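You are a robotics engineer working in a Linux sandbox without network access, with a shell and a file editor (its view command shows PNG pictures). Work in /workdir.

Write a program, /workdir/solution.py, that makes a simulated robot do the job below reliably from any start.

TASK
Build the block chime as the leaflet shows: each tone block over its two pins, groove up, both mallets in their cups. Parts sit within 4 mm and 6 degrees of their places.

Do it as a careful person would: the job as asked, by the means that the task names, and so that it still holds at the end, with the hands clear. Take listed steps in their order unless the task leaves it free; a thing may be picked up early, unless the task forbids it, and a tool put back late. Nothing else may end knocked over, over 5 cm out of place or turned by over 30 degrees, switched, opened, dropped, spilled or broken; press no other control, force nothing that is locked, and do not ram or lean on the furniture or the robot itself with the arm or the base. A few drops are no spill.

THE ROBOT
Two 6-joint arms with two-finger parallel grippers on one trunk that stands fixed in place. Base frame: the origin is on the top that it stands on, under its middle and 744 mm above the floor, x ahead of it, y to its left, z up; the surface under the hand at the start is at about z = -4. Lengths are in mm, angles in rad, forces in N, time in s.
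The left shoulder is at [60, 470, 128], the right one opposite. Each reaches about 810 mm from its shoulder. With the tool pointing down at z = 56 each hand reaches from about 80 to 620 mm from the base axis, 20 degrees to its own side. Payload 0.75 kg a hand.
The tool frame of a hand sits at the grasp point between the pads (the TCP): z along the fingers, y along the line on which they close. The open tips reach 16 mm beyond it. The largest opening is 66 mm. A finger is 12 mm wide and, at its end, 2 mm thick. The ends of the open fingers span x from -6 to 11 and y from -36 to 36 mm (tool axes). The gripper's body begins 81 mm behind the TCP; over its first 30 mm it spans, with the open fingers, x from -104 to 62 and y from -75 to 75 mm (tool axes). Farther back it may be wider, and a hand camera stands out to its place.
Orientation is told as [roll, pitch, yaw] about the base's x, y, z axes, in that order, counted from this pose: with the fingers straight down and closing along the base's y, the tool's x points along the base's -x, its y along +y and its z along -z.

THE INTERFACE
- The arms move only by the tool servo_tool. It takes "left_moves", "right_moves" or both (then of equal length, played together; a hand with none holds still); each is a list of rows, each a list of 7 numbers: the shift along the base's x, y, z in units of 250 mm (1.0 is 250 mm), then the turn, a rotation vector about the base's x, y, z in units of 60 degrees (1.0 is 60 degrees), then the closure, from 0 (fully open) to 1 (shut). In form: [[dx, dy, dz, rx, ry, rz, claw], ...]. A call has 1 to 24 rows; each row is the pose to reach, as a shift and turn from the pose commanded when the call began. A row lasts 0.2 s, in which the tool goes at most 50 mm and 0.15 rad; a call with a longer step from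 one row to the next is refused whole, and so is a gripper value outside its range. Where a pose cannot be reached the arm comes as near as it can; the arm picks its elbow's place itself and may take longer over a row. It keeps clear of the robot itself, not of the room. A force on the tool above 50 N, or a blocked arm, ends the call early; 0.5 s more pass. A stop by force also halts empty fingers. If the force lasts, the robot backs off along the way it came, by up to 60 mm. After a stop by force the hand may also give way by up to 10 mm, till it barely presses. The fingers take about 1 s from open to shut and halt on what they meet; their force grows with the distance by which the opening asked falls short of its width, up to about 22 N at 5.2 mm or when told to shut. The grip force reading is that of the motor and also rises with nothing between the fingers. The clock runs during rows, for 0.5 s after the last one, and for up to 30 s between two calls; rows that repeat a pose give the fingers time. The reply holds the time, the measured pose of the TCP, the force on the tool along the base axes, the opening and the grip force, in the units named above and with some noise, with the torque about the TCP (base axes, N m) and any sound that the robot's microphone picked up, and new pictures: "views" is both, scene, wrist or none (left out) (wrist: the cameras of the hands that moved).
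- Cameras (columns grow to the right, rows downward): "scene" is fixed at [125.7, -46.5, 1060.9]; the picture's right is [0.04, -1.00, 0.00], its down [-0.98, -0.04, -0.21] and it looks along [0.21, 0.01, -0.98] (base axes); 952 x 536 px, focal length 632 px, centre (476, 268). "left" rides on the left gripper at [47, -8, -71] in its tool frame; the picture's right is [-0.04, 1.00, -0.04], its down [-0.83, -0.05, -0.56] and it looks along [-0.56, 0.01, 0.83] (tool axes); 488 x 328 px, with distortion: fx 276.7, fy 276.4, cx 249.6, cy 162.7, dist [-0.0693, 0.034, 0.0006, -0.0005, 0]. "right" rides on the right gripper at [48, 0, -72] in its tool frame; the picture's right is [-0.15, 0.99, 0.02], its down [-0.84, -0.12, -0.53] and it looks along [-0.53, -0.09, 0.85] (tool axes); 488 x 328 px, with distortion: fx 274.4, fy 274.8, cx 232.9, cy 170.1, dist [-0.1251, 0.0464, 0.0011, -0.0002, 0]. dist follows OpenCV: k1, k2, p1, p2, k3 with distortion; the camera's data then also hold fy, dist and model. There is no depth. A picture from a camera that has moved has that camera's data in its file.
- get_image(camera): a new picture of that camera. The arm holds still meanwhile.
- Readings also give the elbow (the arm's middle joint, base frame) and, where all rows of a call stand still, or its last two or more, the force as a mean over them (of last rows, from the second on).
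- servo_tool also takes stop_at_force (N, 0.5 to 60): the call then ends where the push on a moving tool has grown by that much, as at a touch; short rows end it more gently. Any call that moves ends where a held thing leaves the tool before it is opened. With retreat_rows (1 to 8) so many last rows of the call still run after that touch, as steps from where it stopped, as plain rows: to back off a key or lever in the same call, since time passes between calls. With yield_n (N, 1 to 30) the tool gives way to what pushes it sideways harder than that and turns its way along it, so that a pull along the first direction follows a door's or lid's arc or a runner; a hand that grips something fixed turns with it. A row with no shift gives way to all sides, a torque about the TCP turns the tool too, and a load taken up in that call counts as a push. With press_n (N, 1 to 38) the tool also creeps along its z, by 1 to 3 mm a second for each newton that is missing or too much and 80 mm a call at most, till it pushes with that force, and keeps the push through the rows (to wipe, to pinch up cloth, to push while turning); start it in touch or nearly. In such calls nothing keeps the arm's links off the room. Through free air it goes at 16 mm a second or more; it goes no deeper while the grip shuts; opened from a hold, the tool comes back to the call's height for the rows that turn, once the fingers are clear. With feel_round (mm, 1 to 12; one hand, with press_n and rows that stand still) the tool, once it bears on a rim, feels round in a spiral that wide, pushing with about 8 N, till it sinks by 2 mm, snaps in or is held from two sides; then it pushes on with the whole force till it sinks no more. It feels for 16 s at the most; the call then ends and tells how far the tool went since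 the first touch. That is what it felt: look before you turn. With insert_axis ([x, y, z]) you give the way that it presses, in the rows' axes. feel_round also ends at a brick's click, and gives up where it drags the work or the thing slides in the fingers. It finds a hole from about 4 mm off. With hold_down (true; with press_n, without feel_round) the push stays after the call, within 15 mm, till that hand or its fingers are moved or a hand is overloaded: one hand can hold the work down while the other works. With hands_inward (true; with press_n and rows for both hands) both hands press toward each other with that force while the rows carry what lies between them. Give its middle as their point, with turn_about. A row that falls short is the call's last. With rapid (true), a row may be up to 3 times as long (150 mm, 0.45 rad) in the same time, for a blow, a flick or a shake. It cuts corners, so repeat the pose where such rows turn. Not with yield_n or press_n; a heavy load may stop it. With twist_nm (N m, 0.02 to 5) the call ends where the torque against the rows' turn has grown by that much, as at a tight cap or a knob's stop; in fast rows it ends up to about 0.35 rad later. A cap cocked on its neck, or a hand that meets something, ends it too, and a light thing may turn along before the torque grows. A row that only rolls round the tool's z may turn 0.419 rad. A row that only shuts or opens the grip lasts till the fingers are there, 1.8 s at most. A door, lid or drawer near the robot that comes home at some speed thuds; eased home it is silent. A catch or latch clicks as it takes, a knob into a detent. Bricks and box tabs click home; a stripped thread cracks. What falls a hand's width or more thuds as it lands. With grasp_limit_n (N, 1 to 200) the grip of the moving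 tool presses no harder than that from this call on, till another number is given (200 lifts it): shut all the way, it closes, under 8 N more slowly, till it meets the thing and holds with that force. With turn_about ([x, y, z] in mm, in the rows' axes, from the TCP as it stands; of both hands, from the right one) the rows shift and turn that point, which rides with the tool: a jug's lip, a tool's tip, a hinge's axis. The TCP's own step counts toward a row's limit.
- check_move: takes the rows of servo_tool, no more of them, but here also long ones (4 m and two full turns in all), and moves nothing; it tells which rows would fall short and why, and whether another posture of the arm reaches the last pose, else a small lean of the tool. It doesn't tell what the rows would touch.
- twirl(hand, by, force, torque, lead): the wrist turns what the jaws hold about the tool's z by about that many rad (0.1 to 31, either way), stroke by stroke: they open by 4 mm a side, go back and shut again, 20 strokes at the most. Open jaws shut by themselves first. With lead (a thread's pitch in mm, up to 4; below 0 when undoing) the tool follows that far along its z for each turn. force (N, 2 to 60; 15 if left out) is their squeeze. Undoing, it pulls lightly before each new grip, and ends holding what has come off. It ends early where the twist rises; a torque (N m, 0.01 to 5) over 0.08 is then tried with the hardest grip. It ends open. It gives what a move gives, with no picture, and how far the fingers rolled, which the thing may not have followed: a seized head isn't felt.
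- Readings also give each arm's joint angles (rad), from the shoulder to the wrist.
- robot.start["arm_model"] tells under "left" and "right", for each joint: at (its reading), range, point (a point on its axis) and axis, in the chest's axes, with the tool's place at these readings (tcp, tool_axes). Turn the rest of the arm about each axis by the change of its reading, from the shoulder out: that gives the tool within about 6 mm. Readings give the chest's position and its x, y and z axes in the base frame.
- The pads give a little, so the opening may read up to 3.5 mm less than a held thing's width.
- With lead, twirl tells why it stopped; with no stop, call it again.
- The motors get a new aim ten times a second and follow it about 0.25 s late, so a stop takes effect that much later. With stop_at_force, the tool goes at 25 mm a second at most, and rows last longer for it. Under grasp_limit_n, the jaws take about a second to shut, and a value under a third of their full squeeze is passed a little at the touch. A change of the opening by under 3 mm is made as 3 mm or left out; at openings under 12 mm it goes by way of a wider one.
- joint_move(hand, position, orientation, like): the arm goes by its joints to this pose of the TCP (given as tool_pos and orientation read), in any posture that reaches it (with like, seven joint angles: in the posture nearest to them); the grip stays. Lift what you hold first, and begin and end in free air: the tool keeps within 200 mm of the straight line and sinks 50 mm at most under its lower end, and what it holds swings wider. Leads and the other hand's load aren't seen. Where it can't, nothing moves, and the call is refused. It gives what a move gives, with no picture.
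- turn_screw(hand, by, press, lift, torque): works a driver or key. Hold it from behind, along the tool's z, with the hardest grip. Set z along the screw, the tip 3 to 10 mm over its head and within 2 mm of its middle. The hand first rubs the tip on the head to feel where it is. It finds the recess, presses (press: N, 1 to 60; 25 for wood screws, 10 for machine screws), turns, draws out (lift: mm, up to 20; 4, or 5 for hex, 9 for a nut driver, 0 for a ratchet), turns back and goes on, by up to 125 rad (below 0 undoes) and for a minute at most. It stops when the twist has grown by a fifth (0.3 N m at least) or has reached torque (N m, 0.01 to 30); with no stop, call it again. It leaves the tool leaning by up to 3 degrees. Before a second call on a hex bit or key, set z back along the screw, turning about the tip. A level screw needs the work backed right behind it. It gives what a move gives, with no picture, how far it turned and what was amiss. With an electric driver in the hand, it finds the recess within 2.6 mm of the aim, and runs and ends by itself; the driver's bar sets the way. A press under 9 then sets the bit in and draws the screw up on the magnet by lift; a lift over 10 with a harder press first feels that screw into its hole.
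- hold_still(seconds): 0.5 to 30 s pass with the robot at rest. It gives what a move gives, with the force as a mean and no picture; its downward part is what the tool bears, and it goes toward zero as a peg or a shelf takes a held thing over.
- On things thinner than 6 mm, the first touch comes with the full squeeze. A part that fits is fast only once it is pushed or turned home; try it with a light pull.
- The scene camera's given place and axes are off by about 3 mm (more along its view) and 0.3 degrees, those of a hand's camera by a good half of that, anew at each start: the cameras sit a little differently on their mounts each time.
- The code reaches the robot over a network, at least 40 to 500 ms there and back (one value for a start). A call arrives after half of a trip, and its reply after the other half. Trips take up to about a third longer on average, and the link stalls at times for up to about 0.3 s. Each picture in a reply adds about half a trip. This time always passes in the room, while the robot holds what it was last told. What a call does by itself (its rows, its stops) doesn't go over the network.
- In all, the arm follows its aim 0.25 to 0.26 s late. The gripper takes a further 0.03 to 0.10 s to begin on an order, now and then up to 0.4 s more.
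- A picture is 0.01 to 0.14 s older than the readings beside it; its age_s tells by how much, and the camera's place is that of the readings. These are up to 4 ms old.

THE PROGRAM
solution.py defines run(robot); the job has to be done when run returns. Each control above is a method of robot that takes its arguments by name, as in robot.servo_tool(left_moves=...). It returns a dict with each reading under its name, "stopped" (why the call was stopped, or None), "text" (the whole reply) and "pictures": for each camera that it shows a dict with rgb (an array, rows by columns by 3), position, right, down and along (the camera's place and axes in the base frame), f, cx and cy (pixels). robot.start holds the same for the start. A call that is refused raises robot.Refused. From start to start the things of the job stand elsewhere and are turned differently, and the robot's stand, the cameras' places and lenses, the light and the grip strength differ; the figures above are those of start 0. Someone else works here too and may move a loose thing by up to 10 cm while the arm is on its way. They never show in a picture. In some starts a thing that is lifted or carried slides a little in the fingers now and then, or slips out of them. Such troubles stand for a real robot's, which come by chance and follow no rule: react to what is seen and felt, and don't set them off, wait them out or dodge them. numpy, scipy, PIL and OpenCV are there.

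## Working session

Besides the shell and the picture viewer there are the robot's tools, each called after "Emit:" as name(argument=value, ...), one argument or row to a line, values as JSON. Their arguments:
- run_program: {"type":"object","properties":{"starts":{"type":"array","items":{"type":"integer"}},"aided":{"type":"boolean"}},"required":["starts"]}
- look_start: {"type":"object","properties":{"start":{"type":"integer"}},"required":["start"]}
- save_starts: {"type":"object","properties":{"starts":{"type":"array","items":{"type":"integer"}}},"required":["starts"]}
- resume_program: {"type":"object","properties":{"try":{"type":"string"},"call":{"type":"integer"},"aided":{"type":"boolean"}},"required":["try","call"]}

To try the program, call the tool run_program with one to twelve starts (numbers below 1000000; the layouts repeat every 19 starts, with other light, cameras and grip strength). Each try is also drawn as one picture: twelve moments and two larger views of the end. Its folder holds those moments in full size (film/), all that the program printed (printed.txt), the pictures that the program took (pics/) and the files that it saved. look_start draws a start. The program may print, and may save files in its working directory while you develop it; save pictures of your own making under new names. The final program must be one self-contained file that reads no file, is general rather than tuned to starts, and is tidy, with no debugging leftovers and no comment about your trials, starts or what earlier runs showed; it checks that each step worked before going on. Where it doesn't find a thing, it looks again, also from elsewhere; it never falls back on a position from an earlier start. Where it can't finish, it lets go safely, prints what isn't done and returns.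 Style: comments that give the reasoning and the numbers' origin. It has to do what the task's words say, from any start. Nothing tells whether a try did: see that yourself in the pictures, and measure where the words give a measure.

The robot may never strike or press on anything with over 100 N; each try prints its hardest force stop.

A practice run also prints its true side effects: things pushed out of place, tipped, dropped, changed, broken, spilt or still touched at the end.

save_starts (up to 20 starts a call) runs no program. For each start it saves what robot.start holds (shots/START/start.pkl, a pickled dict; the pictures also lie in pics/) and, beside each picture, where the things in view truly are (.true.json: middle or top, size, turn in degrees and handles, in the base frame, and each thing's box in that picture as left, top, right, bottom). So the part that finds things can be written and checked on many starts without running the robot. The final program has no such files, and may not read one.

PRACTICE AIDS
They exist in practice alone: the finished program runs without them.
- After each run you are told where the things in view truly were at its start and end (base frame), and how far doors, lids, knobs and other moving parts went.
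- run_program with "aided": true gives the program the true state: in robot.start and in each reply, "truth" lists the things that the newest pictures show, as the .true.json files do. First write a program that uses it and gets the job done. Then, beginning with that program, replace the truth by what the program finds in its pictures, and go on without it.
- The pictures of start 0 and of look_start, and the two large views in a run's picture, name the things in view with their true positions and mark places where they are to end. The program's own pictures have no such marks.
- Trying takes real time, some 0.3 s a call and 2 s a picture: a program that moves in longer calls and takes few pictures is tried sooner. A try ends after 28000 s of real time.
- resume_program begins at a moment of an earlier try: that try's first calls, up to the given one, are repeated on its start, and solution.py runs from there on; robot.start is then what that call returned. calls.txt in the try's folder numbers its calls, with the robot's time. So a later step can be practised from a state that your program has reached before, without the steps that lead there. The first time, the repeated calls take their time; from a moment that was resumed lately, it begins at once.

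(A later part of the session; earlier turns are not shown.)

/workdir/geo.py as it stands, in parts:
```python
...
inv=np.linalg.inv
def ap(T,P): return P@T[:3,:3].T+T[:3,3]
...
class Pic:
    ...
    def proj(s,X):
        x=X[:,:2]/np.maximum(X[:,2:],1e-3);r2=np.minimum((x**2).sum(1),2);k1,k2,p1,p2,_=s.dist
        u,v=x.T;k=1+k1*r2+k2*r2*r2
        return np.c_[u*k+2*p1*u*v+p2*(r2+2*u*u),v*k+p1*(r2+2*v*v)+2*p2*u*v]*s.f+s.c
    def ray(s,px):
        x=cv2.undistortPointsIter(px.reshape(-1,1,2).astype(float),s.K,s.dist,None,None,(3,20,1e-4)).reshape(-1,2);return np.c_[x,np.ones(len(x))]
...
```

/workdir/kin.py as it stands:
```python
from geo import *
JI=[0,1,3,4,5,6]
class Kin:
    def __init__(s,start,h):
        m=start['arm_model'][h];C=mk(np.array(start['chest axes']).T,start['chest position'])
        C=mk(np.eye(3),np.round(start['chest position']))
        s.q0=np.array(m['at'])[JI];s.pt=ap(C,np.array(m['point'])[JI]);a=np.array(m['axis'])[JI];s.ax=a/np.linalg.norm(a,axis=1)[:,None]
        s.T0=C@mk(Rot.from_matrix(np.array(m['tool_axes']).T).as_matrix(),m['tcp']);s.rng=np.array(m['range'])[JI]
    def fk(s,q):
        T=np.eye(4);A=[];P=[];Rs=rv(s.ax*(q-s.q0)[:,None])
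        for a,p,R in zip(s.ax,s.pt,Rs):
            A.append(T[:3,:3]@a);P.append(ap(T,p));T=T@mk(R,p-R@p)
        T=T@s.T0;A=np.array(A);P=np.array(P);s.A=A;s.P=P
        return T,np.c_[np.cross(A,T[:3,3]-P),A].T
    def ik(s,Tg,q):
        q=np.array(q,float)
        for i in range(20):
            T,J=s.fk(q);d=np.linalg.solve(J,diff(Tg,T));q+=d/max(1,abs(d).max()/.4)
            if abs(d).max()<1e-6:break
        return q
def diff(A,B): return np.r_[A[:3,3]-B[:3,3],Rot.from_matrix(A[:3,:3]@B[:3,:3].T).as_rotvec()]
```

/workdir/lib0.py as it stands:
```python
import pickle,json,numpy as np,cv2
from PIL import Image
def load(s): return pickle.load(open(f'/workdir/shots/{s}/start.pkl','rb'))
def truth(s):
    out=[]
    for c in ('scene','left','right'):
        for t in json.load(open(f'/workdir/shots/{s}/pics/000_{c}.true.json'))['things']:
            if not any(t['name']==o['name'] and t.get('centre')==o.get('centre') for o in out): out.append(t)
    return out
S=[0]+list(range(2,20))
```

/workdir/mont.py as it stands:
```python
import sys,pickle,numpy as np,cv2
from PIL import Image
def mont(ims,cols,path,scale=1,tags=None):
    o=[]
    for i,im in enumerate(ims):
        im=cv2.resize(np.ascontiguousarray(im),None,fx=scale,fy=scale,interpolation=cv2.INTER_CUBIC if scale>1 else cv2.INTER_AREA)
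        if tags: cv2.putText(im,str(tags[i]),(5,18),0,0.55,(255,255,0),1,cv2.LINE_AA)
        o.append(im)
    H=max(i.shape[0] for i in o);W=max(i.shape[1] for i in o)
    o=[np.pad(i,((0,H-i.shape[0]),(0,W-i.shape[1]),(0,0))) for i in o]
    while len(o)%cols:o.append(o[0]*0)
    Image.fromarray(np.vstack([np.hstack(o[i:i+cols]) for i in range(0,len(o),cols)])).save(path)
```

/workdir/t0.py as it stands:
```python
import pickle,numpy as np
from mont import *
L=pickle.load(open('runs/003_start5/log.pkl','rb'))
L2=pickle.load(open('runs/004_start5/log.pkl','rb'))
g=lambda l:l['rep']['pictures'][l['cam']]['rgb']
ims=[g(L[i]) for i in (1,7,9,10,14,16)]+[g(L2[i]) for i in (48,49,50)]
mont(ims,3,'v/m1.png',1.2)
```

View /workdir/v/m1.png

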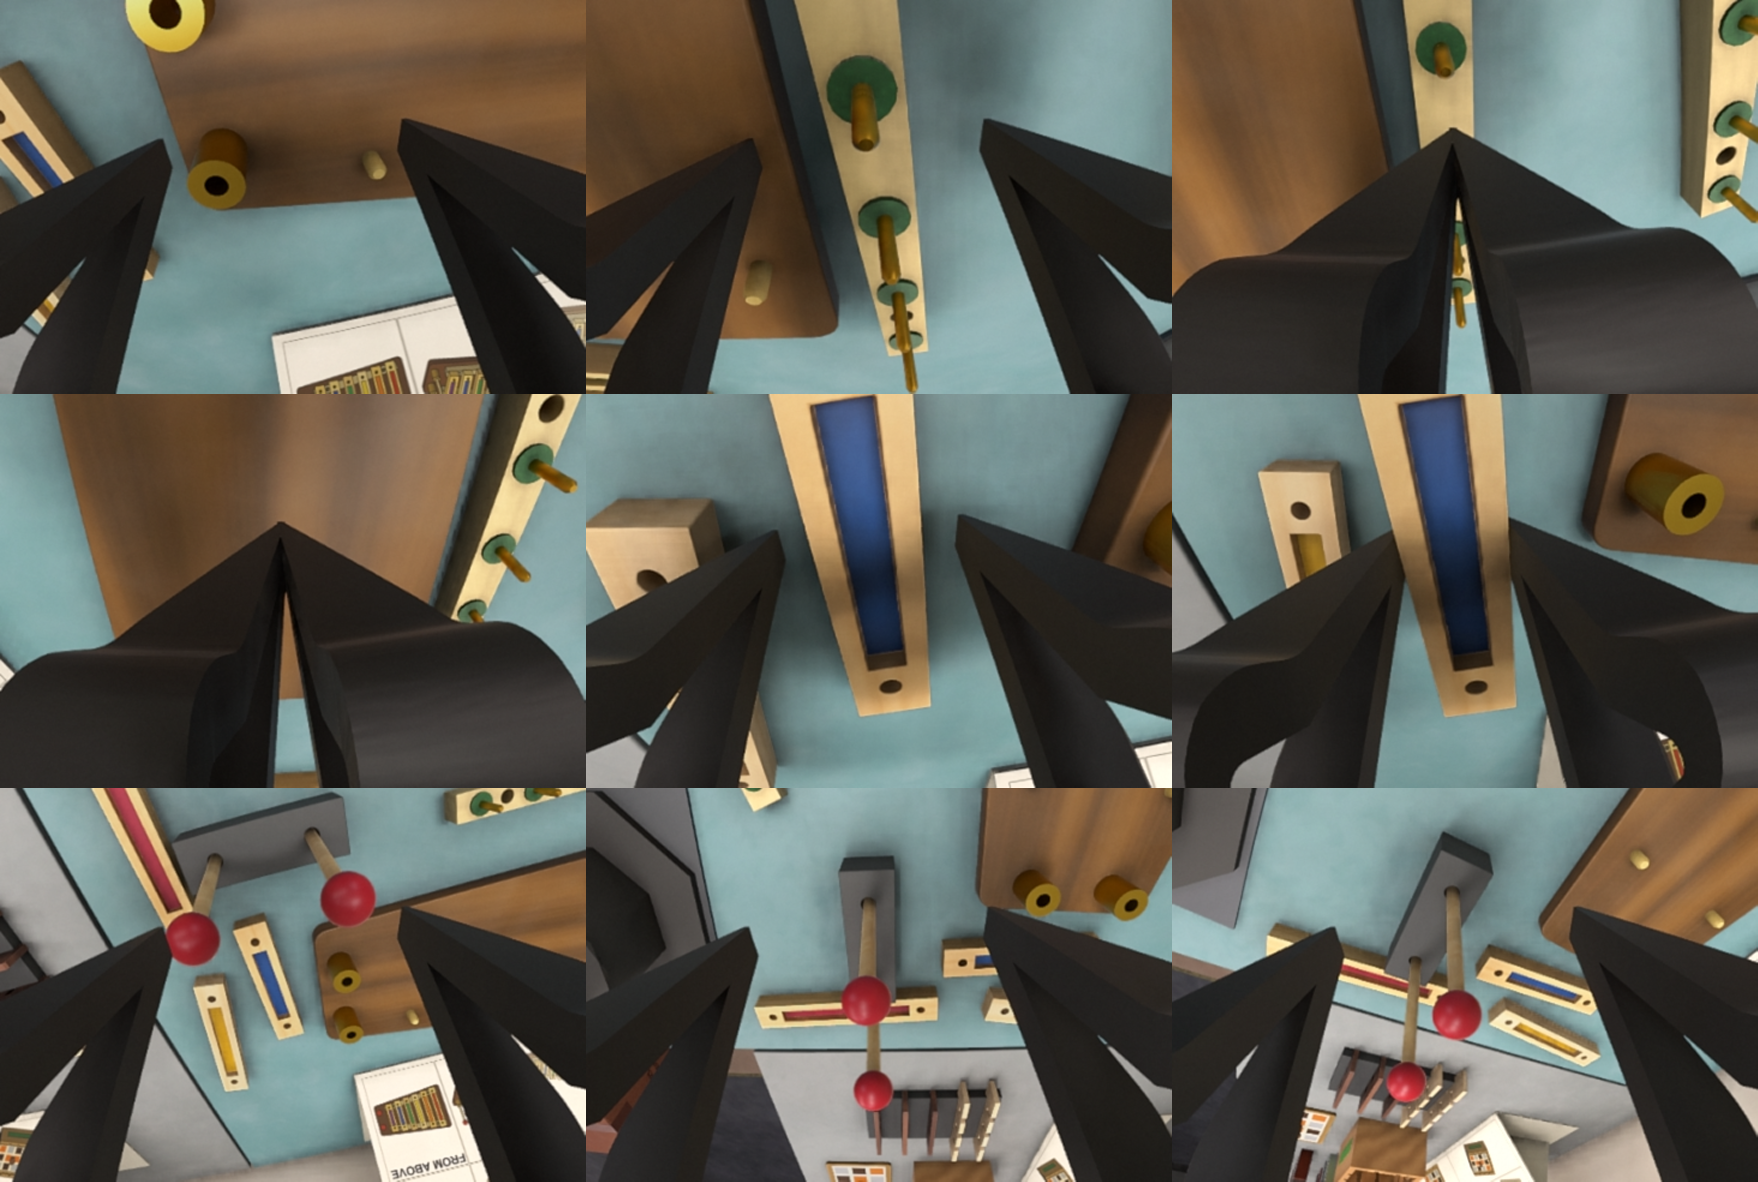

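```bash
cd /workdir && export OMP_NUM_THREADS=1 && python cal4.py 2>&1 | grep -A1 "'joint', 'toolp', 'toolr'\]" | cut -c1-330; cat > t1.py <<'E'
from kin import *; from lib0 import *; from mont import *
np.set_printoptions(precision=2,suppress=True,linewidth=200)
ims=[];tags=[];al=[]
for s in S:
  st=load(s)
  for h in('right','left'):
    p=Pic(st['pictures'][h],h);K=Kin(st,h);X=inv(K.T0)@p.T
    b=cv2.GaussianBlur(p.im,(0,0),.7);dark=(b.max(2)<70)&(np.ptp(b,axis=2)<14)
    rays=[]
    for k in(-1,1):
        c=p.proj(ap(inv(X),np.array([[7,33*k,16.]])))[0];x0,y0=c.round().astype(int)-22
        crop=p.rgb[y0:y0+45,x0:x0+45].copy()
        yy,xx=np.nonzero(cv2.morphologyEx(dark.astype(np.uint8),cv2.MORPH_OPEN,np.ones((2,2),np.uint8))[y0:y0+45,x0:x0+45]);i=np.argmin(yy+k*xx*.6)
        rays.append(p.ray(np.array([[xx[i]+x0,yy[i]+y0]]))[0]@X[:3,:3].T);crop[yy[i],xx[i]]=(255,0,0);crop[22,22]=(0,255,0)
        if s in(5,13,17,0,2,3):ims.append(crop);tags.append(f'{s}{h[0]}')
    A=[];B=[]
    for k,r in zip((-1,1),rays):
        r=r/np.linalg.norm(r);Pm=np.eye(3)-np.outer(r,r);A.append(Pm);B.append(Pm@np.array([7,33*k,16.]))
    c=np.linalg.lstsq(np.vstack(A),np.concatenate(B),rcond=None)[0];al.append(c-X[:3,3])
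    if s in(5,13,17):print(s,h,c-X[:3,3])
al=np.array(al);print(np.median(al,0),1.48*np.median(abs(al-np.median(al,0)),0))
mont(ims,8,'v/m1.png',4,tags)
E
python t1.py; python - <<'E'
import sys;sys.path.insert(0,'/workdir')
from lib0 import *
import collections
d=collections.defaultdict(list)
for s in S:
    for t in truth(s):
        if 'block' in t['name'] or t['name'] in('pinned rail','chime base','mallet'): continue
        d[t['name']].append((s,t.get('centre'),t.get('size'),t.get('yaw')))
for k,v in d.items(): print(k,len(v),v[:2] if k!='leaflet' else v)
E
```

```text
5 ['world', 'joint', 'toolp', 'toolr'] mad [0.28 0.29 0.3  0.08 0.05 0.06] chi 10.2
      world [ 4.11 -1.73 -0.75  0.09  0.27]      joint [-1.21  0.03 -0.34  3.42  1.8   0.07]      toolp [-1.21 -2.16  4.97]      toolr [0.12 0.07 0.  ]
--
13 ['world', 'joint', 'toolp', 'toolr'] mad [0.19 0.2  0.31 0.05 0.07 0.03] chi 3.2
      world [-0.22  0.59 -0.69 -0.01  0.15]      joint [ 0.24  0.2  -0.35 -0.77  0.41 -1.28]      toolp [ 2.16 -0.33  1.5 ]      toolr [ 0.07 -0.03 -0.01]
--
17 ['world', 'joint', 'toolp', 'toolr'] mad [0.28 0.16 0.29 0.04 0.07 0.03] chi 3.3
      world [3.06 1.02 0.07 0.04 0.34]      joint [ 0.24 -0.13  0.08 -1.11  0.85  0.14]      toolp [ 1.67  0.14 -0.65]      toolr [-0.14  0.12  0.  ]
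5 right [-3.12 -2.73  7.08]
5 left [  4.03  -4.12 -13.89]
13 right [ 0.43 -0.84  3.09]
13 left [ -0.09   1.13 -18.66]
17 right [  2.53  -5.85 -13.46]
17 left [-0.2   0.13 -0.04]
[-2.13 -0.26  1.49] [2.39 1.45 2.74]
slim dark foil packet 16 [(0, [245.0, 303.0, 6.0], [145.0, 49.0, 20.0], 6.0), (3, [257.0, 302.0, 9.0], [141.0, 48.0, 21.0], 1.0)]
slim copper foil packet 35 [(0, [414.0, 320.0, 6.0], [145.0, 49.0, 20.0], 6.0), (0, [406.0, 399.0, 6.0], [145.0, 49.0, 20.0], 6.0)]
leaflet 20 [(0, [659.0, -94.0, 120.0], [394.0, 181.0, 249.0], -84.0), (2, [600.0, 472.0, 134.0], [442.0, 203.0, 279.0], -87.0), (3, [638.0, -127.0, 134.0], [431.0, 198.0, 272.0], -89.0), (4, [638.0, -119.0, 117.0], [398.0, 182.0, 251.0], -88.0), (5, [591.0, 499.0, 122.0], [395.0, 181.0, 249.0], -83.0), (6, [653.0, -86.0, 130.0], [436.0, 200.0, 275.0], -85.0), (7, [621.0, -111.0, 124.0], [396.0, 182.0, 250.0], -88.0), (8, [611.0, -195.0, 131.0], [426.0, 196.0, 269.0], -91.0), (9, [635.0, -65.0, 135.0], [432.0, 198.0, 273.0], -86.0), (10, [637.0, -162.0, 118.0], [396.0, 181.0, 250.0], -90.0), (11, [613.0, 483.0, 135.0], [453.0, 208.0, 286.0], -91.0), (11, [607.0, -207.0, 135.0], [453.0, 208.0, 286.0], -91.0), (12, [640.0, -74.0, 129.0], [425.0, 195.0, 269.0], -86.0), (13, [641.0, -131.0, 123.0], [414.0, 190.0, 262.0], -88.0), (14, [618.0, -158.0, 130.0], [429.0, 197.0, 271.0], -91.0), (15, [664.0, -204.0, 118.0], [400.0, 184.0, 253.0], -88.0), (16, [639.0, -168.0, 134.0], [434.0, 199.0, 274.0], -88.0), (17, [635.0, -37.0, 126.0], [415.0, 190.0, 262.0], -87.0), (18, [644.0, -95.0, 121.0], [401.0, 184.0, 253.0], -90.0), (19, [659.0, -94.0, 120.0], [394.0, 181.0, 249.0], -84.0)]
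slim silver foil packet 15 [(0, [237.0, 383.0, 6.0], [145.0, 49.0, 20.0], 6.0), (3, [256.0, 382.0, 9.0], [141.0, 48.0, 21.0], 1.0)]
press base 3 [(2, [382.0, 461.0, 93.0], [220.0, 110.0, 197.0], -87.0), (5, [374.0, 474.0, 95.0], [220.0, 110.0, 197.0], -83.0)]
press beam 3 [(2, [267.0, 456.0, 6.0], [202.0, 48.0, 23.0], -87.0), (5, [259.0, 460.0, 7.0], [221.0, 53.0, 21.0], -83.0)]
white collar 2 [(2, [189.0, 422.0, 2.0], [26.0, 26.0, 16.0], -87.0), (5, [183.0, 421.0, 4.0], [24.0, 24.0, 15.0], -83.0)]
```

View /workdir/v/m1.png

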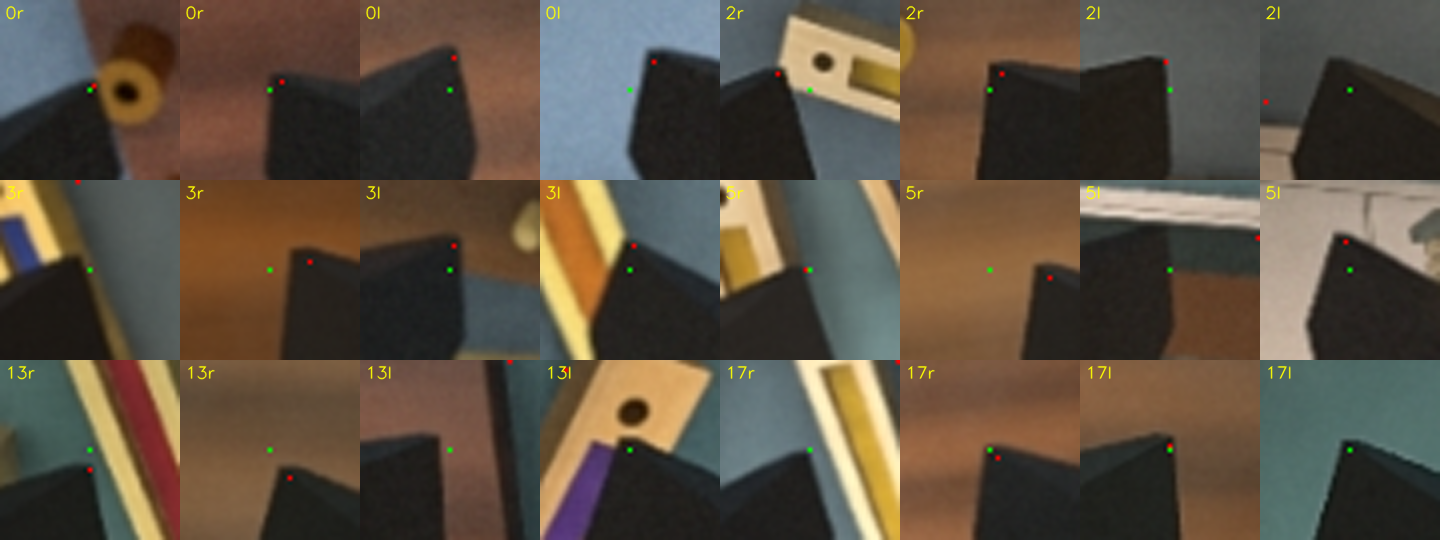

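Emit:
save_starts(
  starts=[21,22,23,24,25,26,27,28,29,30,31,32,33,34,35,36,37,38,40,50],
)

```text
shots/21: start.pkl, pics/000_scene.true.json, pics/000_right.true.json, pics/000_left.true.json
shots/22: start.pkl, pics/000_scene.true.json, pics/000_right.true.json, pics/000_left.true.json
shots/23: start.pkl, pics/000_scene.true.json, pics/000_right.true.json, pics/000_left.true.json
shots/24: start.pkl, pics/000_scene.true.json, pics/000_right.true.json, pics/000_left.true.json
shots/25: start.pkl, pics/000_scene.true.json, pics/000_right.true.json, pics/000_left.true.json
shots/26: start.pkl, pics/000_scene.true.json, pics/000_right.true.json, pics/000_left.true.json
shots/27: start.pkl, pics/000_scene.true.json, pics/000_right.true.json, pics/000_left.true.json
shots/28: start.pkl, pics/000_scene.true.json, pics/000_right.true.json, pics/000_left.true.json
shots/29: start.pkl, pics/000_scene.true.json, pics/000_right.true.json, pics/000_left.true.json
shots/30: start.pkl, pics/000_scene.true.json, pics/000_right.true.json, pics/000_left.true.json
shots/31: start.pkl, pics/000_scene.true.json, pics/000_right.true.json, pics/000_left.true.json
shots/32: start.pkl, pics/000_scene.true.json, pics/000_right.true.json, pics/000_left.true.json
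shots/33: start.pkl, pics/000_scene.true.json, pics/000_right.true.json, pics/000_left.true.json
shots/34: start.pkl, pics/000_scene.true.json, pics/000_right.true.json, pics/000_left.true.json
shots/35: start.pkl, pics/000_scene.true.json, pics/000_right.true.json, pics/000_left.true.json
shots/36: start.pkl, pics/000_scene.true.json, pics/000_right.true.json, pics/000_left.true.json
shots/37: start.pkl, pics/000_scene.true.json, pics/000_right.true.json, pics/000_left.true.json
shots/38: start.pkl, pics/000_scene.true.json, pics/000_right.true.json, pics/000_left.true.json
shots/40: start.pkl, pics/000_scene.true.json, pics/000_right.true.json, pics/000_left.true.json
shots/50: start.pkl, pics/000_scene.true.json, pics/000_right.true.json, pics/000_left.true.json
```

```bash
cd /workdir && export OMP_NUM_THREADS=1 && cat > t1.py <<'E'
from lib0 import *; from mont import *
for a in (2,21,40,12,31,50):
    print(a,[(t['name'][:6],t['centre'],t['size'][0],t['yaw']) for t in truth(a) if t['name'] in('chime base','red grooved tone block','mallet')], load(a)['pictures']['scene']['position'])
print({t['tilt'] for s in list(range(21,39))+S for t in truth(s) if 'block' in t['name'] or 'rail' in t['name']})
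mont([load(s)['pictures']['scene']['rgb'] for s in (2,21,40,12,31,50,28,35,30)],3,'v/m1.png',.68,(2,21,40,12,31,50,28,35,30))
E
python t1.py
```

```text
2 [('chime ', [400.0, -217.0, 15.0], 283.0, -89.0), ('red gr', [481.0, -403.0, 3.0], 156.0, -2.0), ('mallet', [253.0, -439.0, 64.0], 21.0, -87.0), ('mallet', [254.0, -501.0, 64.0], 21.0, -87.0)] [ -95.    40.5 1195.9]
21 [('chime ', [400.0, -217.0, 15.0], 283.0, -89.0), ('red gr', [481.0, -402.0, 3.0], 156.0, -2.0), ('mallet', [253.0, -439.0, 64.0], 21.0, -87.0), ('mallet', [254.0, -501.0, 64.0], 21.0, -87.0)] [-128.4 -120.2 1017.5]
40 [('chime ', [400.0, -217.0, 15.0], 283.0, -89.0), ('red gr', [481.0, -403.0, 3.0], 156.0, -2.0), ('mallet', [253.0, -439.0, 64.0], 21.0, -87.0), ('mallet', [254.0, -501.0, 64.0], 21.0, -87.0)] [ -50.8   59.5 1204.8]
12 [('chime ', [426.0, -125.0, 17.0], 305.0, -86.0), ('red gr', [441.0, -313.0, 4.0], 168.0, 5.0), ('mallet', [265.0, -326.0, 70.0], 22.0, -86.0), ('mallet', [267.0, -392.0, 70.0], 22.0, -86.0)] [ -361.7 -1861.8  1353.8]
31 [('chime ', [426.0, -125.0, 17.0], 305.0, -86.0), ('red gr', [441.0, -313.0, 4.0], 168.0, 5.0), ('mallet', [265.0, -326.0, 70.0], 22.0, -86.0), ('mallet', [267.0, -392.0, 70.0], 22.0, -86.0)] [  46.8 -404.8 1048.1]
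50 [('chime ', [426.0, -125.0, 17.0], 305.0, -86.0), ('red gr', [441.0, -313.0, 4.0], 168.0, 5.0), ('mallet', [265.0, -326.0, 70.0], 22.0, -86.0), ('mallet', [267.0, -392.0, 70.0], 22.0, -86.0)] [-114.9   -9.1 1402. ]
{0}
```

View /workdir/v/m1.png

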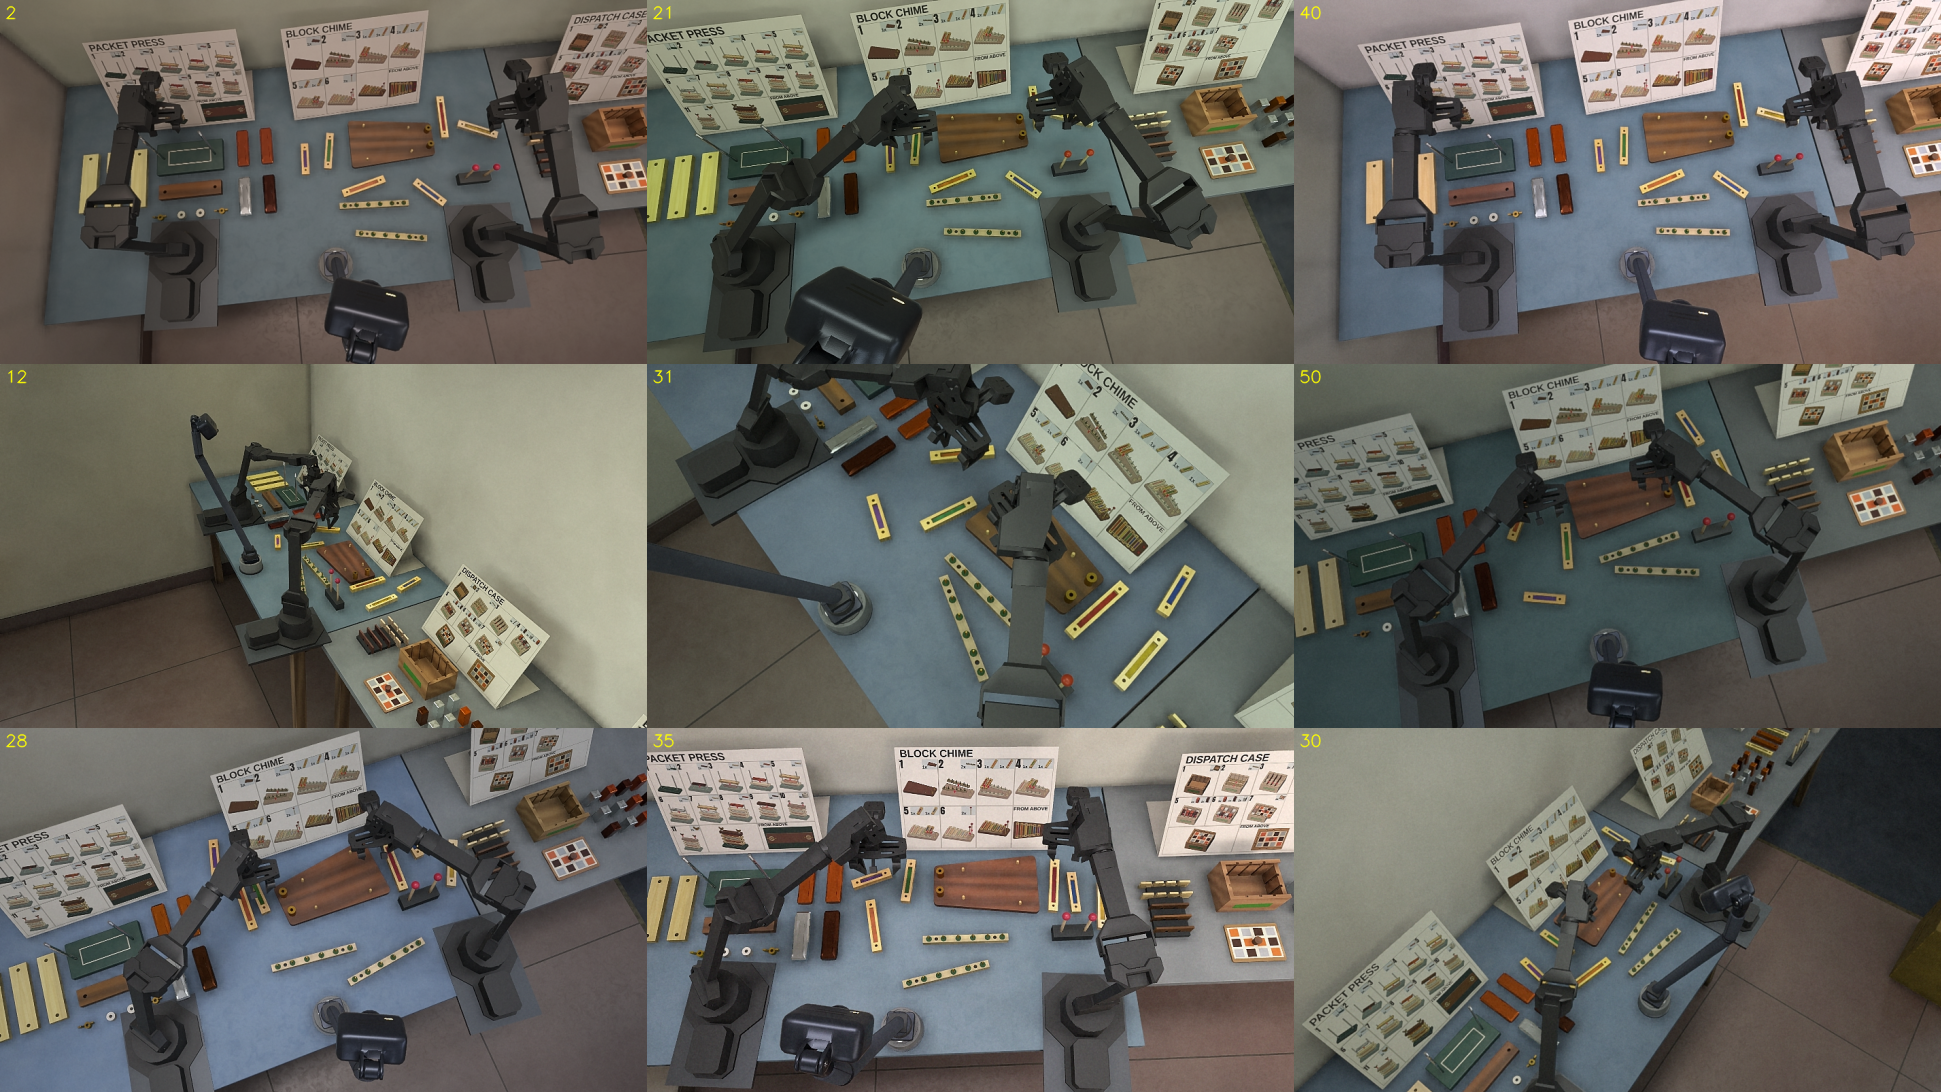

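```bash
mkdir -p /workdir/src /workdir/old && cd /workdir && mv cal?.py fr?.py exp*_base.py gr1.py t0.py t1.py old/ && cp solution.py old/friction.py && cat > src/a_parts.py <<'E'
"""Build the block chime: two rails on the base's dowels, six tone blocks over the rails'
pins from the longest to the shortest, then the two mallets into their cups.

A hole catches its pin only within about 2 mm, while the arms' readings are several
millimetres and degrees off.  So every picture is matched, edge by edge, against a model of
the kit, and one Kalman filter learns from these matches both where the parts are and how
wrong the arms and cameras are.  Each step is checked in a picture before the next begins.

Lengths are in mm, angles in rad, poses are 4 x 4 matrices.  The working frame is the
robot's base frame, raised or lowered so that the table top is z = 0.
"""
import itertools

import cv2
import numpy as np
from numpy.linalg import inv, norm

DEG = np.pi / 180
DOWN = np.diag([-1.0, 1.0, -1.0, 1.0])      # the tool at roll = pitch = yaw = 0


class Setback(Exception):
    """A step did not work out; the hand backs off and the step is begun again."""


# ------------------------------------------------------------------------------ poses

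def shift(x=0.0, y=0.0, z=0.0):
    pose = np.eye(4)
    pose[:3, 3] = x, y, z
    return pose


def turn(x=0.0, y=0.0, z=0.0):
    """The pose turned by a rotation vector."""
    pose = np.eye(4)
    pose[:3, :3] = cv2.Rodrigues(np.array([x, y, z], float))[0]
    return pose


def apply(pose, points):
    return np.asarray(points, float) @ pose[:3, :3].T + pose[:3, 3]


def offset(goal, start):
    """Shift and rotation vector, in the outer frame's axes, that lead from start to goal."""
    spin = cv2.Rodrigues(goal[:3, :3] @ start[:3, :3].T)[0].ravel()
    return np.r_[goal[:3, 3] - start[:3, 3], spin]


def nudge(pose, step):
    """The inverse of offset: the pose shifted, and turned about its own origin."""
    result = turn(*step[3:]) @ pose
    result[:3, 3] = pose[:3, 3] + step[:3]
    return result


def tilt_to(direction):
    """The shortest rotation vector that brings the z axis along a direction."""
    x, y, z = direction
    flat = np.hypot(x, y) + 1e-9
    return np.array([-y, x + 1e-9, 0.0]) * np.arctan2(flat, z) / flat


def bearing(vector):
    return np.arctan2(vector[1], vector[0])


def spanning(a, b):
    """The level pose midway between two points, its x axis from a to b."""
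    return shift(*(a + b) / 2) @ turn(z=bearing(b - a))


# ---------------------------------------------------------------------------- the kit

# The kit's proportions, measured in close-up pictures, for a base 300 mm long.  The one
# factor by which a particular kit is larger or smaller is estimated from its pictures.
BOARD = [(-149.65, -91.55), (149.65, -61.8), (149.65, 61.8), (-149.65, 91.55)]
BOARD_TOP = 15.0
DOWELS = [[(-95.0, 65.0 * side), (65.0, 45.0 * side)] for side in (-1, 1)]
DOWEL_TOP = 29.0
CUPS = [(131.0, -30.0), (131.0, 30.0)]
CUP_RADIUS, CUP_TOP, CUP_FLOOR = 11.0, 43.6, 18.0
PINS = [((i - 2.5) * 40.31, 0.0) for i in range(6)]
RAIL_TOP, FELT_TOP, PIN_TOP = 19.0, 21.1, 42.8
BALL_RADIUS, STICK_RADIUS, STICK_LENGTH = 11.0, 3.5, 126.0      # length from the ball's middle

# Rough colours.  Only their ratios across an edge are used, so light and cast matter little.
(TABLE, WOOD, WOOD_SIDE, WALNUT, WALNUT_SIDE, FELT, PIN, HOLE, DOWEL, BRASS, BRASS_SIDE,
 BORE, GROOVE, BALL, STICK) = range(15)
PALETTE = np.array([
    (100, 135, 145), (215, 180, 120), (130, 110, 70), (120, 78, 48), (40, 26, 18),
    (45, 90, 55), (140, 100, 20), (60, 45, 28), (165, 140, 85), (160, 125, 30), (85, 50, 8),
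    (20, 12, 6), (85, 65, 45), (160, 30, 40), (140, 115, 70)], float)


class Shape:
    """Sample points on a thing's edges, and the convex solids it is made of, as seen from
    one eye point.  All in the thing's own frame; `up` is the room's vertical there."""

    def __init__(self, eye, up):
        self.eye, self.up = eye, up
        self.edges = []         # rows of point and tangent
        self.solids = []        # bounding planes, and the material of each

    def line(self, a, b, count, trim=0.0):
        a, b = np.array(a, float), np.array(b, float)
        tangent = (b - a) / norm(b - a)
        points = np.linspace(a + trim * tangent, b - trim * tangent, count + 2)[1:-1]
        self.edges.append(np.c_[points, np.tile(tangent, (count, 1))])

    def arc(self, frame, radius, count, middle=0.0, span=2 * np.pi):
        angle = middle + ((np.arange(count) + 0.5) / count - 0.5) * span
        cos, sin, zero = np.cos(angle), np.sin(angle), np.zeros(count)
        self.edges.append(np.c_[apply(frame, radius * np.c_[cos, sin, zero]),
                                np.c_[-sin, cos, zero] @ frame[:3, :3].T])

    def flanks(self, centre, radius, low, high, count):
        """The two lines along which an upright cylinder's side turns out of sight."""
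        towards = self.eye[:2] - centre
        spread = np.arccos(radius / max(radius, norm(towards)))
        for angle in bearing(towards) + np.array([-spread, spread]):
            x, y = centre + radius * np.array([np.cos(angle), np.sin(angle)])
            self.line((x, y, low), (x, y, high), count)

    def prism(self, corners, low, high, lit, shaded, frame=np.eye(4)):
        corners = np.array(corners, float)
        sides = (np.roll(corners, -1, 0) - corners)[:, ::-1] * (1, -1)
        sides /= norm(sides, axis=1, keepdims=True)
        normals = np.vstack([(0, 0, 1), (0, 0, -1), np.c_[sides, np.zeros(len(sides))]])
        normals = normals @ frame[:3, :3].T
        reach = np.r_[high, -low, (sides * corners).sum(1)] + normals @ frame[:3, 3]
        self.solids.append((normals, reach, np.where(normals @ self.up > 0.7, lit, shaded)))

    def cylinder(self, centre, radius, low, high, lit, shaded, frame=np.eye(4)):
        angle = np.arange(12) * np.pi / 6
        corners = centre + 1.015 * radius * np.c_[np.cos(angle), np.sin(angle)]
        self.prism(corners, low, high, lit, shaded, frame)

    def hole(self, centre, radius, height, material=HOLE):
        """A hole, taken as a dark patch on the face at that height."""
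        self.cylinder(centre, radius, height - 0.02, height + 0.02, material, material)
        self.arc(shift(*centre, height), radius, 12)

    def bar(self, half, count):
        """A wooden bar.  Only its upper face gives edges: shadow blurs those at the foot."""
        middle = np.array([0, 0, half[2]])
        self.prism(rectangle(*half[:2]), 0, 2 * half[2], WOOD, WOOD_SIDE)
        face, across = (2, 1) if abs(self.up[2]) > abs(self.up[1]) else (1, 2)
        corners = np.tile(middle, (4, 1))
        corners[:, [0, across]] += rectangle(half[0], half[across])
        corners[:, face] += np.sign(self.up[face]) * half[face]
        for i in range(4):
            self.line(corners[i - 1], corners[i], count if i % 2 else 5)

    def cast(self, rays):
        """For rays from the eye: the multiple of each at which it hits, and what it hits."""
        nearest, seen = np.full(len(rays), np.inf), np.full(len(rays), TABLE)
        for normals, reach, materials in self.solids:
            slope = normals @ rays.T + 1e-12
            cross = (reach - normals @ self.eye)[:, None] / slope
            entries = np.where(slope < 0, cross, -np.inf)
            enter, leave = entries.max(0), np.where(slope > 0, cross, np.inf).min(0)
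            hit = (enter > 0) & (enter < leave) & (enter < nearest)
            nearest[hit], seen[hit] = enter[hit], materials[entries[:, hit].argmax(0)]
        return nearest, seen


def rectangle(a, b):
    return np.array([(-a, -b), (a, -b), (a, b), (-a, b)], float)


class Base:
    """Origin under the middle of the board, x towards the cups."""
    name = kind = "base"
    half = np.array([149.65, 91.55, BOARD_TOP / 2])
    # The room that a thing takes up is a list of boxes: middle and half sizes.
    boxes = ([((x, 0, 7.5), (25, 77.5 - x / 10, 7.5)) for x in range(-125, 126, 50)]
             + [((*c, 22), (4, 4, 7)) for pair in DOWELS for c in pair]
             + [((*c, 29), (CUP_RADIUS, CUP_RADIUS, 15)) for c in CUPS])

    def draw(self, shape):
        shape.prism(BOARD, 0, BOARD_TOP, WALNUT, WALNUT_SIDE)
        for i, z in itertools.product(range(4), (0, BOARD_TOP)):    # the corners are rounded
            shape.line((*BOARD[i - 1], z), (*BOARD[i], z), 32 if i % 2 else 18, trim=12)
        for c in DOWELS[0] + DOWELS[1]:
            shape.cylinder(c, 3.85, BOARD_TOP, DOWEL_TOP - 4, DOWEL, DOWEL)
            shape.cylinder(c, 2.9, BOARD_TOP, DOWEL_TOP, DOWEL, DOWEL)
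            shape.flanks(c, 3.85, BOARD_TOP, DOWEL_TOP - 4, 3)
            shape.arc(shift(*c, DOWEL_TOP), 2.9, 3, bearing(c - shape.eye[:2]), 1.7)
        for c in CUPS:
            shape.cylinder(c, CUP_RADIUS, BOARD_TOP, CUP_TOP, BRASS, BRASS_SIDE)
            shape.arc(shift(*c, CUP_TOP), CUP_RADIUS, 16)
            shape.hole(c, 4.45, CUP_TOP, BORE)


class Rail:
    """Origin under its middle, x along it."""
    kind = "rail"
    half = np.array([117.8, 10.0, RAIL_TOP / 2])
    feet = np.array([(-80.6, 0, 0), (80.6, 0, 0)])      # the points that must meet their mates
    boxes = [((0, 0, RAIL_TOP / 2), half)] + [((*c, 31), (2.5, 2.5, 12)) for c in PINS]

    def __init__(self, name):
        self.name = name

    def draw(self, shape):
        shape.bar(self.half, 36)
        for foot, z in itertools.product(self.feet, (0, RAIL_TOP)):
            shape.hole(foot[:2], 4.8, z)
        for c in PINS:
            away = bearing(c - shape.eye[:2])
            shape.cylinder(c, 7.85, RAIL_TOP, FELT_TOP, FELT, FELT)
            shape.arc(shift(*c, RAIL_TOP), 7.85, 7, away + np.pi, np.pi)
            shape.arc(shift(*c, FELT_TOP), 7.85, 7, away, np.pi)
            shape.cylinder(c, 2.42, RAIL_TOP, PIN_TOP - 1.5, PIN, PIN)
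            shape.flanks(c, 2.42, FELT_TOP, PIN_TOP - 2, 4)


class Block:
    """Origin under its middle, x along it.  Each is 10 mm shorter than the one before."""

    def __init__(self, index, name, colour):
        self.index, self.colour = index, colour
        self.name = self.kind = name + " block"
        self.half = np.array([82.4 - 5 * index, 13.0, 8.9])
        self.feet = np.array([(-1, 0, 0), (1, 0, 0)]) * (67.5 - 5 * index)
        self.boxes = [((0, 0, self.half[2]), self.half)]

    def draw(self, shape):
        top = 2 * self.half[2]
        shape.bar(self.half, 24)
        for foot, z in itertools.product(self.feet, (0, top)):
            shape.hole(foot[:2], 3.65, z)
        groove = rectangle(57.85 - 5 * self.index, 6.3)
        shape.prism(groove, top - 0.02, top + 0.02, GROOVE, GROOVE)
        for i in range(4):
            shape.line((*groove[i - 1], top), (*groove[i], top), 16 if i % 2 else 3)


class Mallet:
    """Origin in the middle of the ball, the stick along -z."""
    kind = "mallet"
    half = np.full(3, BALL_RADIUS)
    feet = np.array([(0, 0, -STICK_LENGTH)])
    boxes = [((0, 0, 0), half - 1), ((0, 0, -STICK_LENGTH / 2), (4, 4, STICK_LENGTH / 2))]

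    def __init__(self, name):
        self.name = name

    def draw(self, shape):
        axis = np.zeros(2)
        nearer = BALL_RADIUS ** 2 / max(norm(shape.eye), 2 * BALL_RADIUS)
        outline = turn(*tilt_to(shape.eye)) @ shift(z=nearer)   # the ball: a disc facing the eye
        radius = np.sqrt(BALL_RADIUS ** 2 - nearer ** 2)
        shape.cylinder(axis, radius, -0.1, 0.1, BALL, BALL, outline)
        shape.arc(outline, radius, 28)
        shape.cylinder(axis, STICK_RADIUS, -STICK_LENGTH, 1 - BALL_RADIUS, STICK, STICK)
        shape.flanks(axis, STICK_RADIUS, -STICK_LENGTH, -BALL_RADIUS, 20)
        shape.arc(shift(z=-STICK_LENGTH), STICK_RADIUS, 5, bearing(shape.eye), 1.8)


BASE = Base()
RAILS = [Rail("first rail"), Rail("second rail")]
BLOCKS = [Block(index, *entry) for index, entry in enumerate([
    ("red", (150, 40, 40)), ("orange", (180, 95, 30)), ("yellow", (170, 140, 30)),
    ("green", (60, 110, 50)), ("blue", (50, 70, 140)), ("purple", (100, 60, 130))])]
MALLETS = [Mallet("first mallet"), Mallet("second mallet")]
PARTS = [BASE] + RAILS + BLOCKS + MALLETS


E
cat > src/b_see.py <<'E'
# --------------------------------------------------------------------------- pictures

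CELL = 2.5                                  # mm per cell of a top view
AREA = (-20, 720, -720, 420)                # x and y limits of what the two arms can work on


def finger(gap, side):
    """Cross-sections of a finger in the tool's frame: a wedge, 11 x 2 mm at its end."""
    return np.array([[(x, side * (gap / 2 + y), z) for x in xs for y in ys] for z, xs, ys in [
        (16, (-4, 7), (0, 2)), (-20, (-19, 17), (2, 15)), (-45, (-27, 25), (4, 26)),
        (-62, (-30, 30), (4, 42))]])


class Picture:
    """One picture, its lens, and the place of its camera as the robot gives it."""

    def __init__(self, camera, data):
        self.camera = camera
        self.rgb = np.asarray(data["rgb"], np.float32)
        left, _, right = np.linalg.svd(np.array([data["right"], data["down"], data["along"]]).T)
        self.pose = shift(*data["position"])
        self.pose[:3, :3] = left @ right
        self.focal = np.array([data["f"], data.get("fy", data["f"])])
        self.centre = np.array([data["cx"], data["cy"]]) - 0.5      # pixel middles are whole
        self.distortion = data.get("dist", np.zeros(5))
        self.clear = np.zeros(self.rgb.shape[:2], np.uint8)         # where edges can be trusted
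        self.clear[4:-4, 4:-4] = 1

    def project(self, points):
        """Pixels of points that are given in the camera's frame."""
        u, v = np.moveaxis(points[..., :2] / np.maximum(points[..., 2:], 1), -1, 0).clip(-9, 9)
        k1, k2, p1, p2, _ = self.distortion
        r2 = np.minimum(u * u + v * v, 2)
        radial = 1 + k1 * r2 + k2 * r2 * r2
        return self.centre + self.focal * np.stack([
            u * radial + 2 * p1 * u * v + p2 * (r2 + 2 * u * u),
            v * radial + 2 * p2 * u * v + p1 * (r2 + 2 * v * v)], -1)

    def shows(self, pixels):
        column, row = np.moveaxis(pixels.round().astype(int), -1, 0)
        height, width = self.clear.shape
        return self.clear[row.clip(0, height - 1), column.clip(0, width - 1)] > 0

    def sample(self, pixels):
        return cv2.remap(self.rgb, pixels.astype(np.float32), None, cv2.INTER_LINEAR,
                         borderMode=cv2.BORDER_REPLICATE)

    def mask_fingers(self, mount, gap):
        for side in (-1, 1):
            sections = self.project(apply(inv(mount), finger(gap, side))).astype(np.int32)
            for pair in zip(sections, sections[1:]):
                hull = cv2.convexHull(np.vstack(pair))
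                cv2.fillConvexPoly(self.clear, hull, 0)
                cv2.polylines(self.clear, [hull], True, 0, 9)

    def find_edges(self, pixels, normals, contrast, radius):
        """How many pixels along its normal each expected edge really lies (nan: not found).
        `contrast` is the expected step in log colour, `radius` how far to search."""
        steps = np.arange(-np.ceil(radius.max()) - 3, np.ceil(radius.max()) + 3.1, 0.5)
        lines = pixels[:, None] + steps[:, None] * normals[:, None]
        tangents = normals[:, None, ::-1] * (-1, 1)
        profile = np.mean([self.sample(lines + aside * tangents) for aside in (-0.8, 0, 0.8)], 0)
        steps = steps[3:-3]

        # Hue counts for more than brightness, so that shadows make poor matches.
        weights = contrast - 0.75 * contrast.mean(1, keepdims=True)
        weights /= (weights * contrast).sum(1, keepdims=True)
        logs = np.log(profile + 10)
        match = ((logs[:, 6:] - logs[:, :-6]) * weights[:, None]).sum(2)

        # The cameras' tone curve drags blurred edges to their dark side; this power undoes it.
        light = 255 * (profile / 255) ** 1.5
        slope = norm(light[:, 5:-1] + light[:, 4:-2] - light[:, 2:-4] - light[:, 1:-5], axis=2) / 2
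        peak = (slope >= np.roll(slope, 1, 1)) & (slope > np.roll(slope, -1, 1)) & (slope > 7)
        distance = abs(steps) / radius[:, None]
        usable = peak & (match > 0.25) & (distance <= 1) & self.shows(lines[:, 3:-3])
        best = (usable * np.minimum(match, 0.8) * (1 - distance / 2)).argmax(1)
        best = best.clip(2, len(steps) - 3)
        before, at, after = (slope[np.arange(len(best)), best + k] for k in (-2, 0, 2))
        fraction = (before - after) / np.minimum(2 * (before - 2 * at + after), -1e-6)
        return np.where(usable.any(1), steps[best] + fraction.clip(-0.5, 0.5), np.nan)

    def top_view(self, camera, height):
        """The level plane at that height, as log colours; columns along x, rows along y.
        Also which cells are in sight, and the place of the first cell."""
        x, y = np.meshgrid(np.arange(*AREA[:2], CELL), np.arange(*AREA[2:], CELL))
        pixels = self.project(apply(inv(camera), np.dstack([x, y, np.full_like(x, height)])))
        shown = self.shows(pixels)
        left, top, width, depth = cv2.boundingRect(shown.astype(np.uint8))
        crop = np.s_[top:top + max(depth, 1), left:left + max(width, 1)]
        corner = np.array([x[top, left], y[top, left]])
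        return np.log(self.sample(pixels[crop]) + 20), shown[crop], corner


def likely_places(picture, camera, part, lie, face_height, scale, count):
    """The poses at which the picture looks most like the part, lying as in the pose `lie`
    but anywhere on the table, by normalised correlation with a drawing of it from above."""
    view, shown, corner = picture.top_view(camera, face_height)
    if not shown.any():
        return []
    view -= np.median(view[shown], axis=0)
    view[~shown] = 0

    # The drawing has a rim of table round it and is made three times too fine, then shrunk.
    extent = np.max([abs(lie[:3, :3]) @ (np.abs(c) + h) for c, h in part.boxes], 0) * scale + 8
    columns, rows = 2 * np.ceil(extent[:2] / CELL).astype(int) + 1
    x, y = np.meshgrid(*[(np.arange(3 * n) - (3 * n - 1) / 2) * CELL / 3 for n in (columns, rows)])
    shape = Shape(apply(inv(lie), (0, 0, 5000)) / scale, lie[2, :3])
    part.draw(shape)
    ground = apply(inv(lie), np.c_[x.ravel(), y.ravel(), np.full(x.size, face_height)]) / scale
    palette = PALETTE.astype(np.float32)
    palette[GROOVE] = getattr(part, "colour", 0)
    drawing = palette[shape.cast(ground - shape.eye)[1]].reshape(*x.shape, 3)
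    drawing = np.log(cv2.resize(drawing, (columns, rows), interpolation=cv2.INTER_AREA) + 20)

    size = int(max(norm(shown.shape), columns, rows)) + 2
    middle = (np.array(shown.shape[::-1]) - 1) / 2
    speckle = np.random.default_rng(0).normal(0, 0.04, (size, size, 3)).astype(np.float32)
    symmetric = abs(drawing - drawing[::-1, ::-1]).mean() < 0.01
    peaks = []
    for degrees in [0] if columns == rows else range(0, 180 if symmetric else 360, 5):
        warp = cv2.getRotationMatrix2D(tuple(middle), degrees, 1)
        warp[:, 2] += size / 2 - middle
        # The speckle keeps faint patterns on plain ground from scoring high.
        scores = cv2.matchTemplate(cv2.warpAffine(view, warp, (size, size)) + speckle, drawing,
                                   cv2.TM_CCOEFF_NORMED)
        for _ in range(count):
            _, score, _, at = cv2.minMaxLoc(scores)
            cv2.circle(scores, at, 10, -1, -1)
            cell = cv2.invertAffineTransform(warp) @ (at[0] + columns // 2, at[1] + rows // 2, 1)
            peaks.append((score, shift(*corner + cell * CELL) @ turn(z=degrees * DEG) @ lie))
    places = []
    for score, pose in sorted(peaks, key=lambda peak: -peak[0]):
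        apart = [offset(pose, other) for other in places]
        if score > 0.3 and all(norm(d[:3]) > 25 or norm(d[3:]) > 0.5 for d in apart):
            places.append(pose)
            DBG.ncc[pose.tobytes()] = score  #DBG
        if len(places) == count:
            break
    return places


def find_leaflets(picture, camera):
    """Boxes round the leaflets that lean at the back of the tables: white sheets about
    420 x 325 mm at 55 degrees, found by the step in brightness along their borders."""
    slant = turn(y=-55 * DEG)
    along = np.linspace(0.05, 0.95, 10)
    border = np.array([(0, t - 0.5, 0) for t in along]
                      + [(0.55 * t, side / 2, 0) for side in (-1, 1) for t in along])
    inward = np.array([(9, 0, 0)] * 10 + [(0, 9, 0)] * 10 + [(0, -9, 0)] * 10)
    feet = np.array(list(itertools.product(range(440, 660, 8), range(-1100, 800, 8), [0])))
    found = []
    for width, yaw in itertools.product(range(380, 480, 16), np.arange(-9, 10, 3) * DEG):
        sheet = turn(z=yaw) @ slant
        inner, outer = (picture.project(apply(inv(camera), feet[:, None] + apply(sheet, points)))
                        for points in (border * width + inward, border * width - inward))
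        step = np.log((picture.sample(inner).min(2) + 10) / (picture.sample(outer).min(2) + 10))
        scores = (step.clip(-0.1, 0.5) * (picture.shows(inner) & picture.shows(outer))).mean(1)
        found += [(scores[i], shift(*feet[i]) @ sheet, width) for i in np.flatnonzero(scores > 0.22)]
    boxes = []
    for score, sheet, width in sorted(found, key=lambda entry: -entry[0]):
        half = np.array([0.39 * width, width / 2 + 5, 40])
        pose = sheet @ shift(half[0], 0, -half[2])
        if all(abs(pose[1, 3] - other[1, 3]) > 480 for other, _ in boxes):
            boxes.append((pose, half))
            DBG.log('leaflet', round(score, 2), sheet[:2, 3], width)  #DBG
    return boxes


# ------------------------------------------------------------------------ the estimate

def spread(mm, degrees):
    """Standard deviations of a pose; each argument is one number or one for each axis."""
    return np.r_[np.ones(3) * mm, np.ones(3) * degrees * DEG]


class World:
    """A Kalman filter over the kit's scale, the table's height, the errors of the cameras
    and arms, and the poses of the parts."""

    def __init__(self):
        self.value, self.rows, self.cov = {}, {}, np.zeros((0, 0))
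        self.known = []         # the parts whose place is known
        self.arms = {}
        self.set("scale", np.ones(1), [0.05])
        self.set("stand", np.array([0.0, 0.0, 4.0]), [0.1, 0.1, 6])
        self.set("scene", np.eye(4), spread((3, 3, 5), 0.3))
        self.shake()

    @property
    def scale(self):
        return self.value["scale"][0]

    def set(self, key, value, sigma):
        """Begin a quantity afresh, unrelated to all others."""
        if key not in self.rows:
            self.rows[key] = len(self.cov) + np.arange(len(sigma))
            self.cov = np.pad(self.cov, (0, len(sigma)))
        rows = self.rows[key]
        self.value[key] = value
        self.cov[rows, :] = self.cov[:, rows] = 0
        self.loosen(key, sigma)

    def loosen(self, key, sigma):
        self.cov[self.rows[key], self.rows[key]] += np.square(sigma)

    def loosen_together(self, parts, mm, degrees):
        """These parts may have slid over the table as one piece."""
        motion = np.zeros((len(self.cov), 3))
        for part in parts:
            x, y = self.value[part][:2, 3] - self.value[parts[0]][:2, 3]
            motion[self.rows[part][[0, 1, 5]]] = [(1, 0, -y), (0, 1, x), (0, 0, 1)]
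        motion *= (mm, mm, degrees * DEG)
        self.cov += motion @ motion.T

    def shake(self):
        """Allow each picture a small error of its own: what the model of an arm leaves out."""
        self.set("shake", np.eye(4), spread(0.2, 0.05))

    def forget(self, part):
        if part in self.known:
            self.known.remove(part)

    def stepped(self, step, keys):
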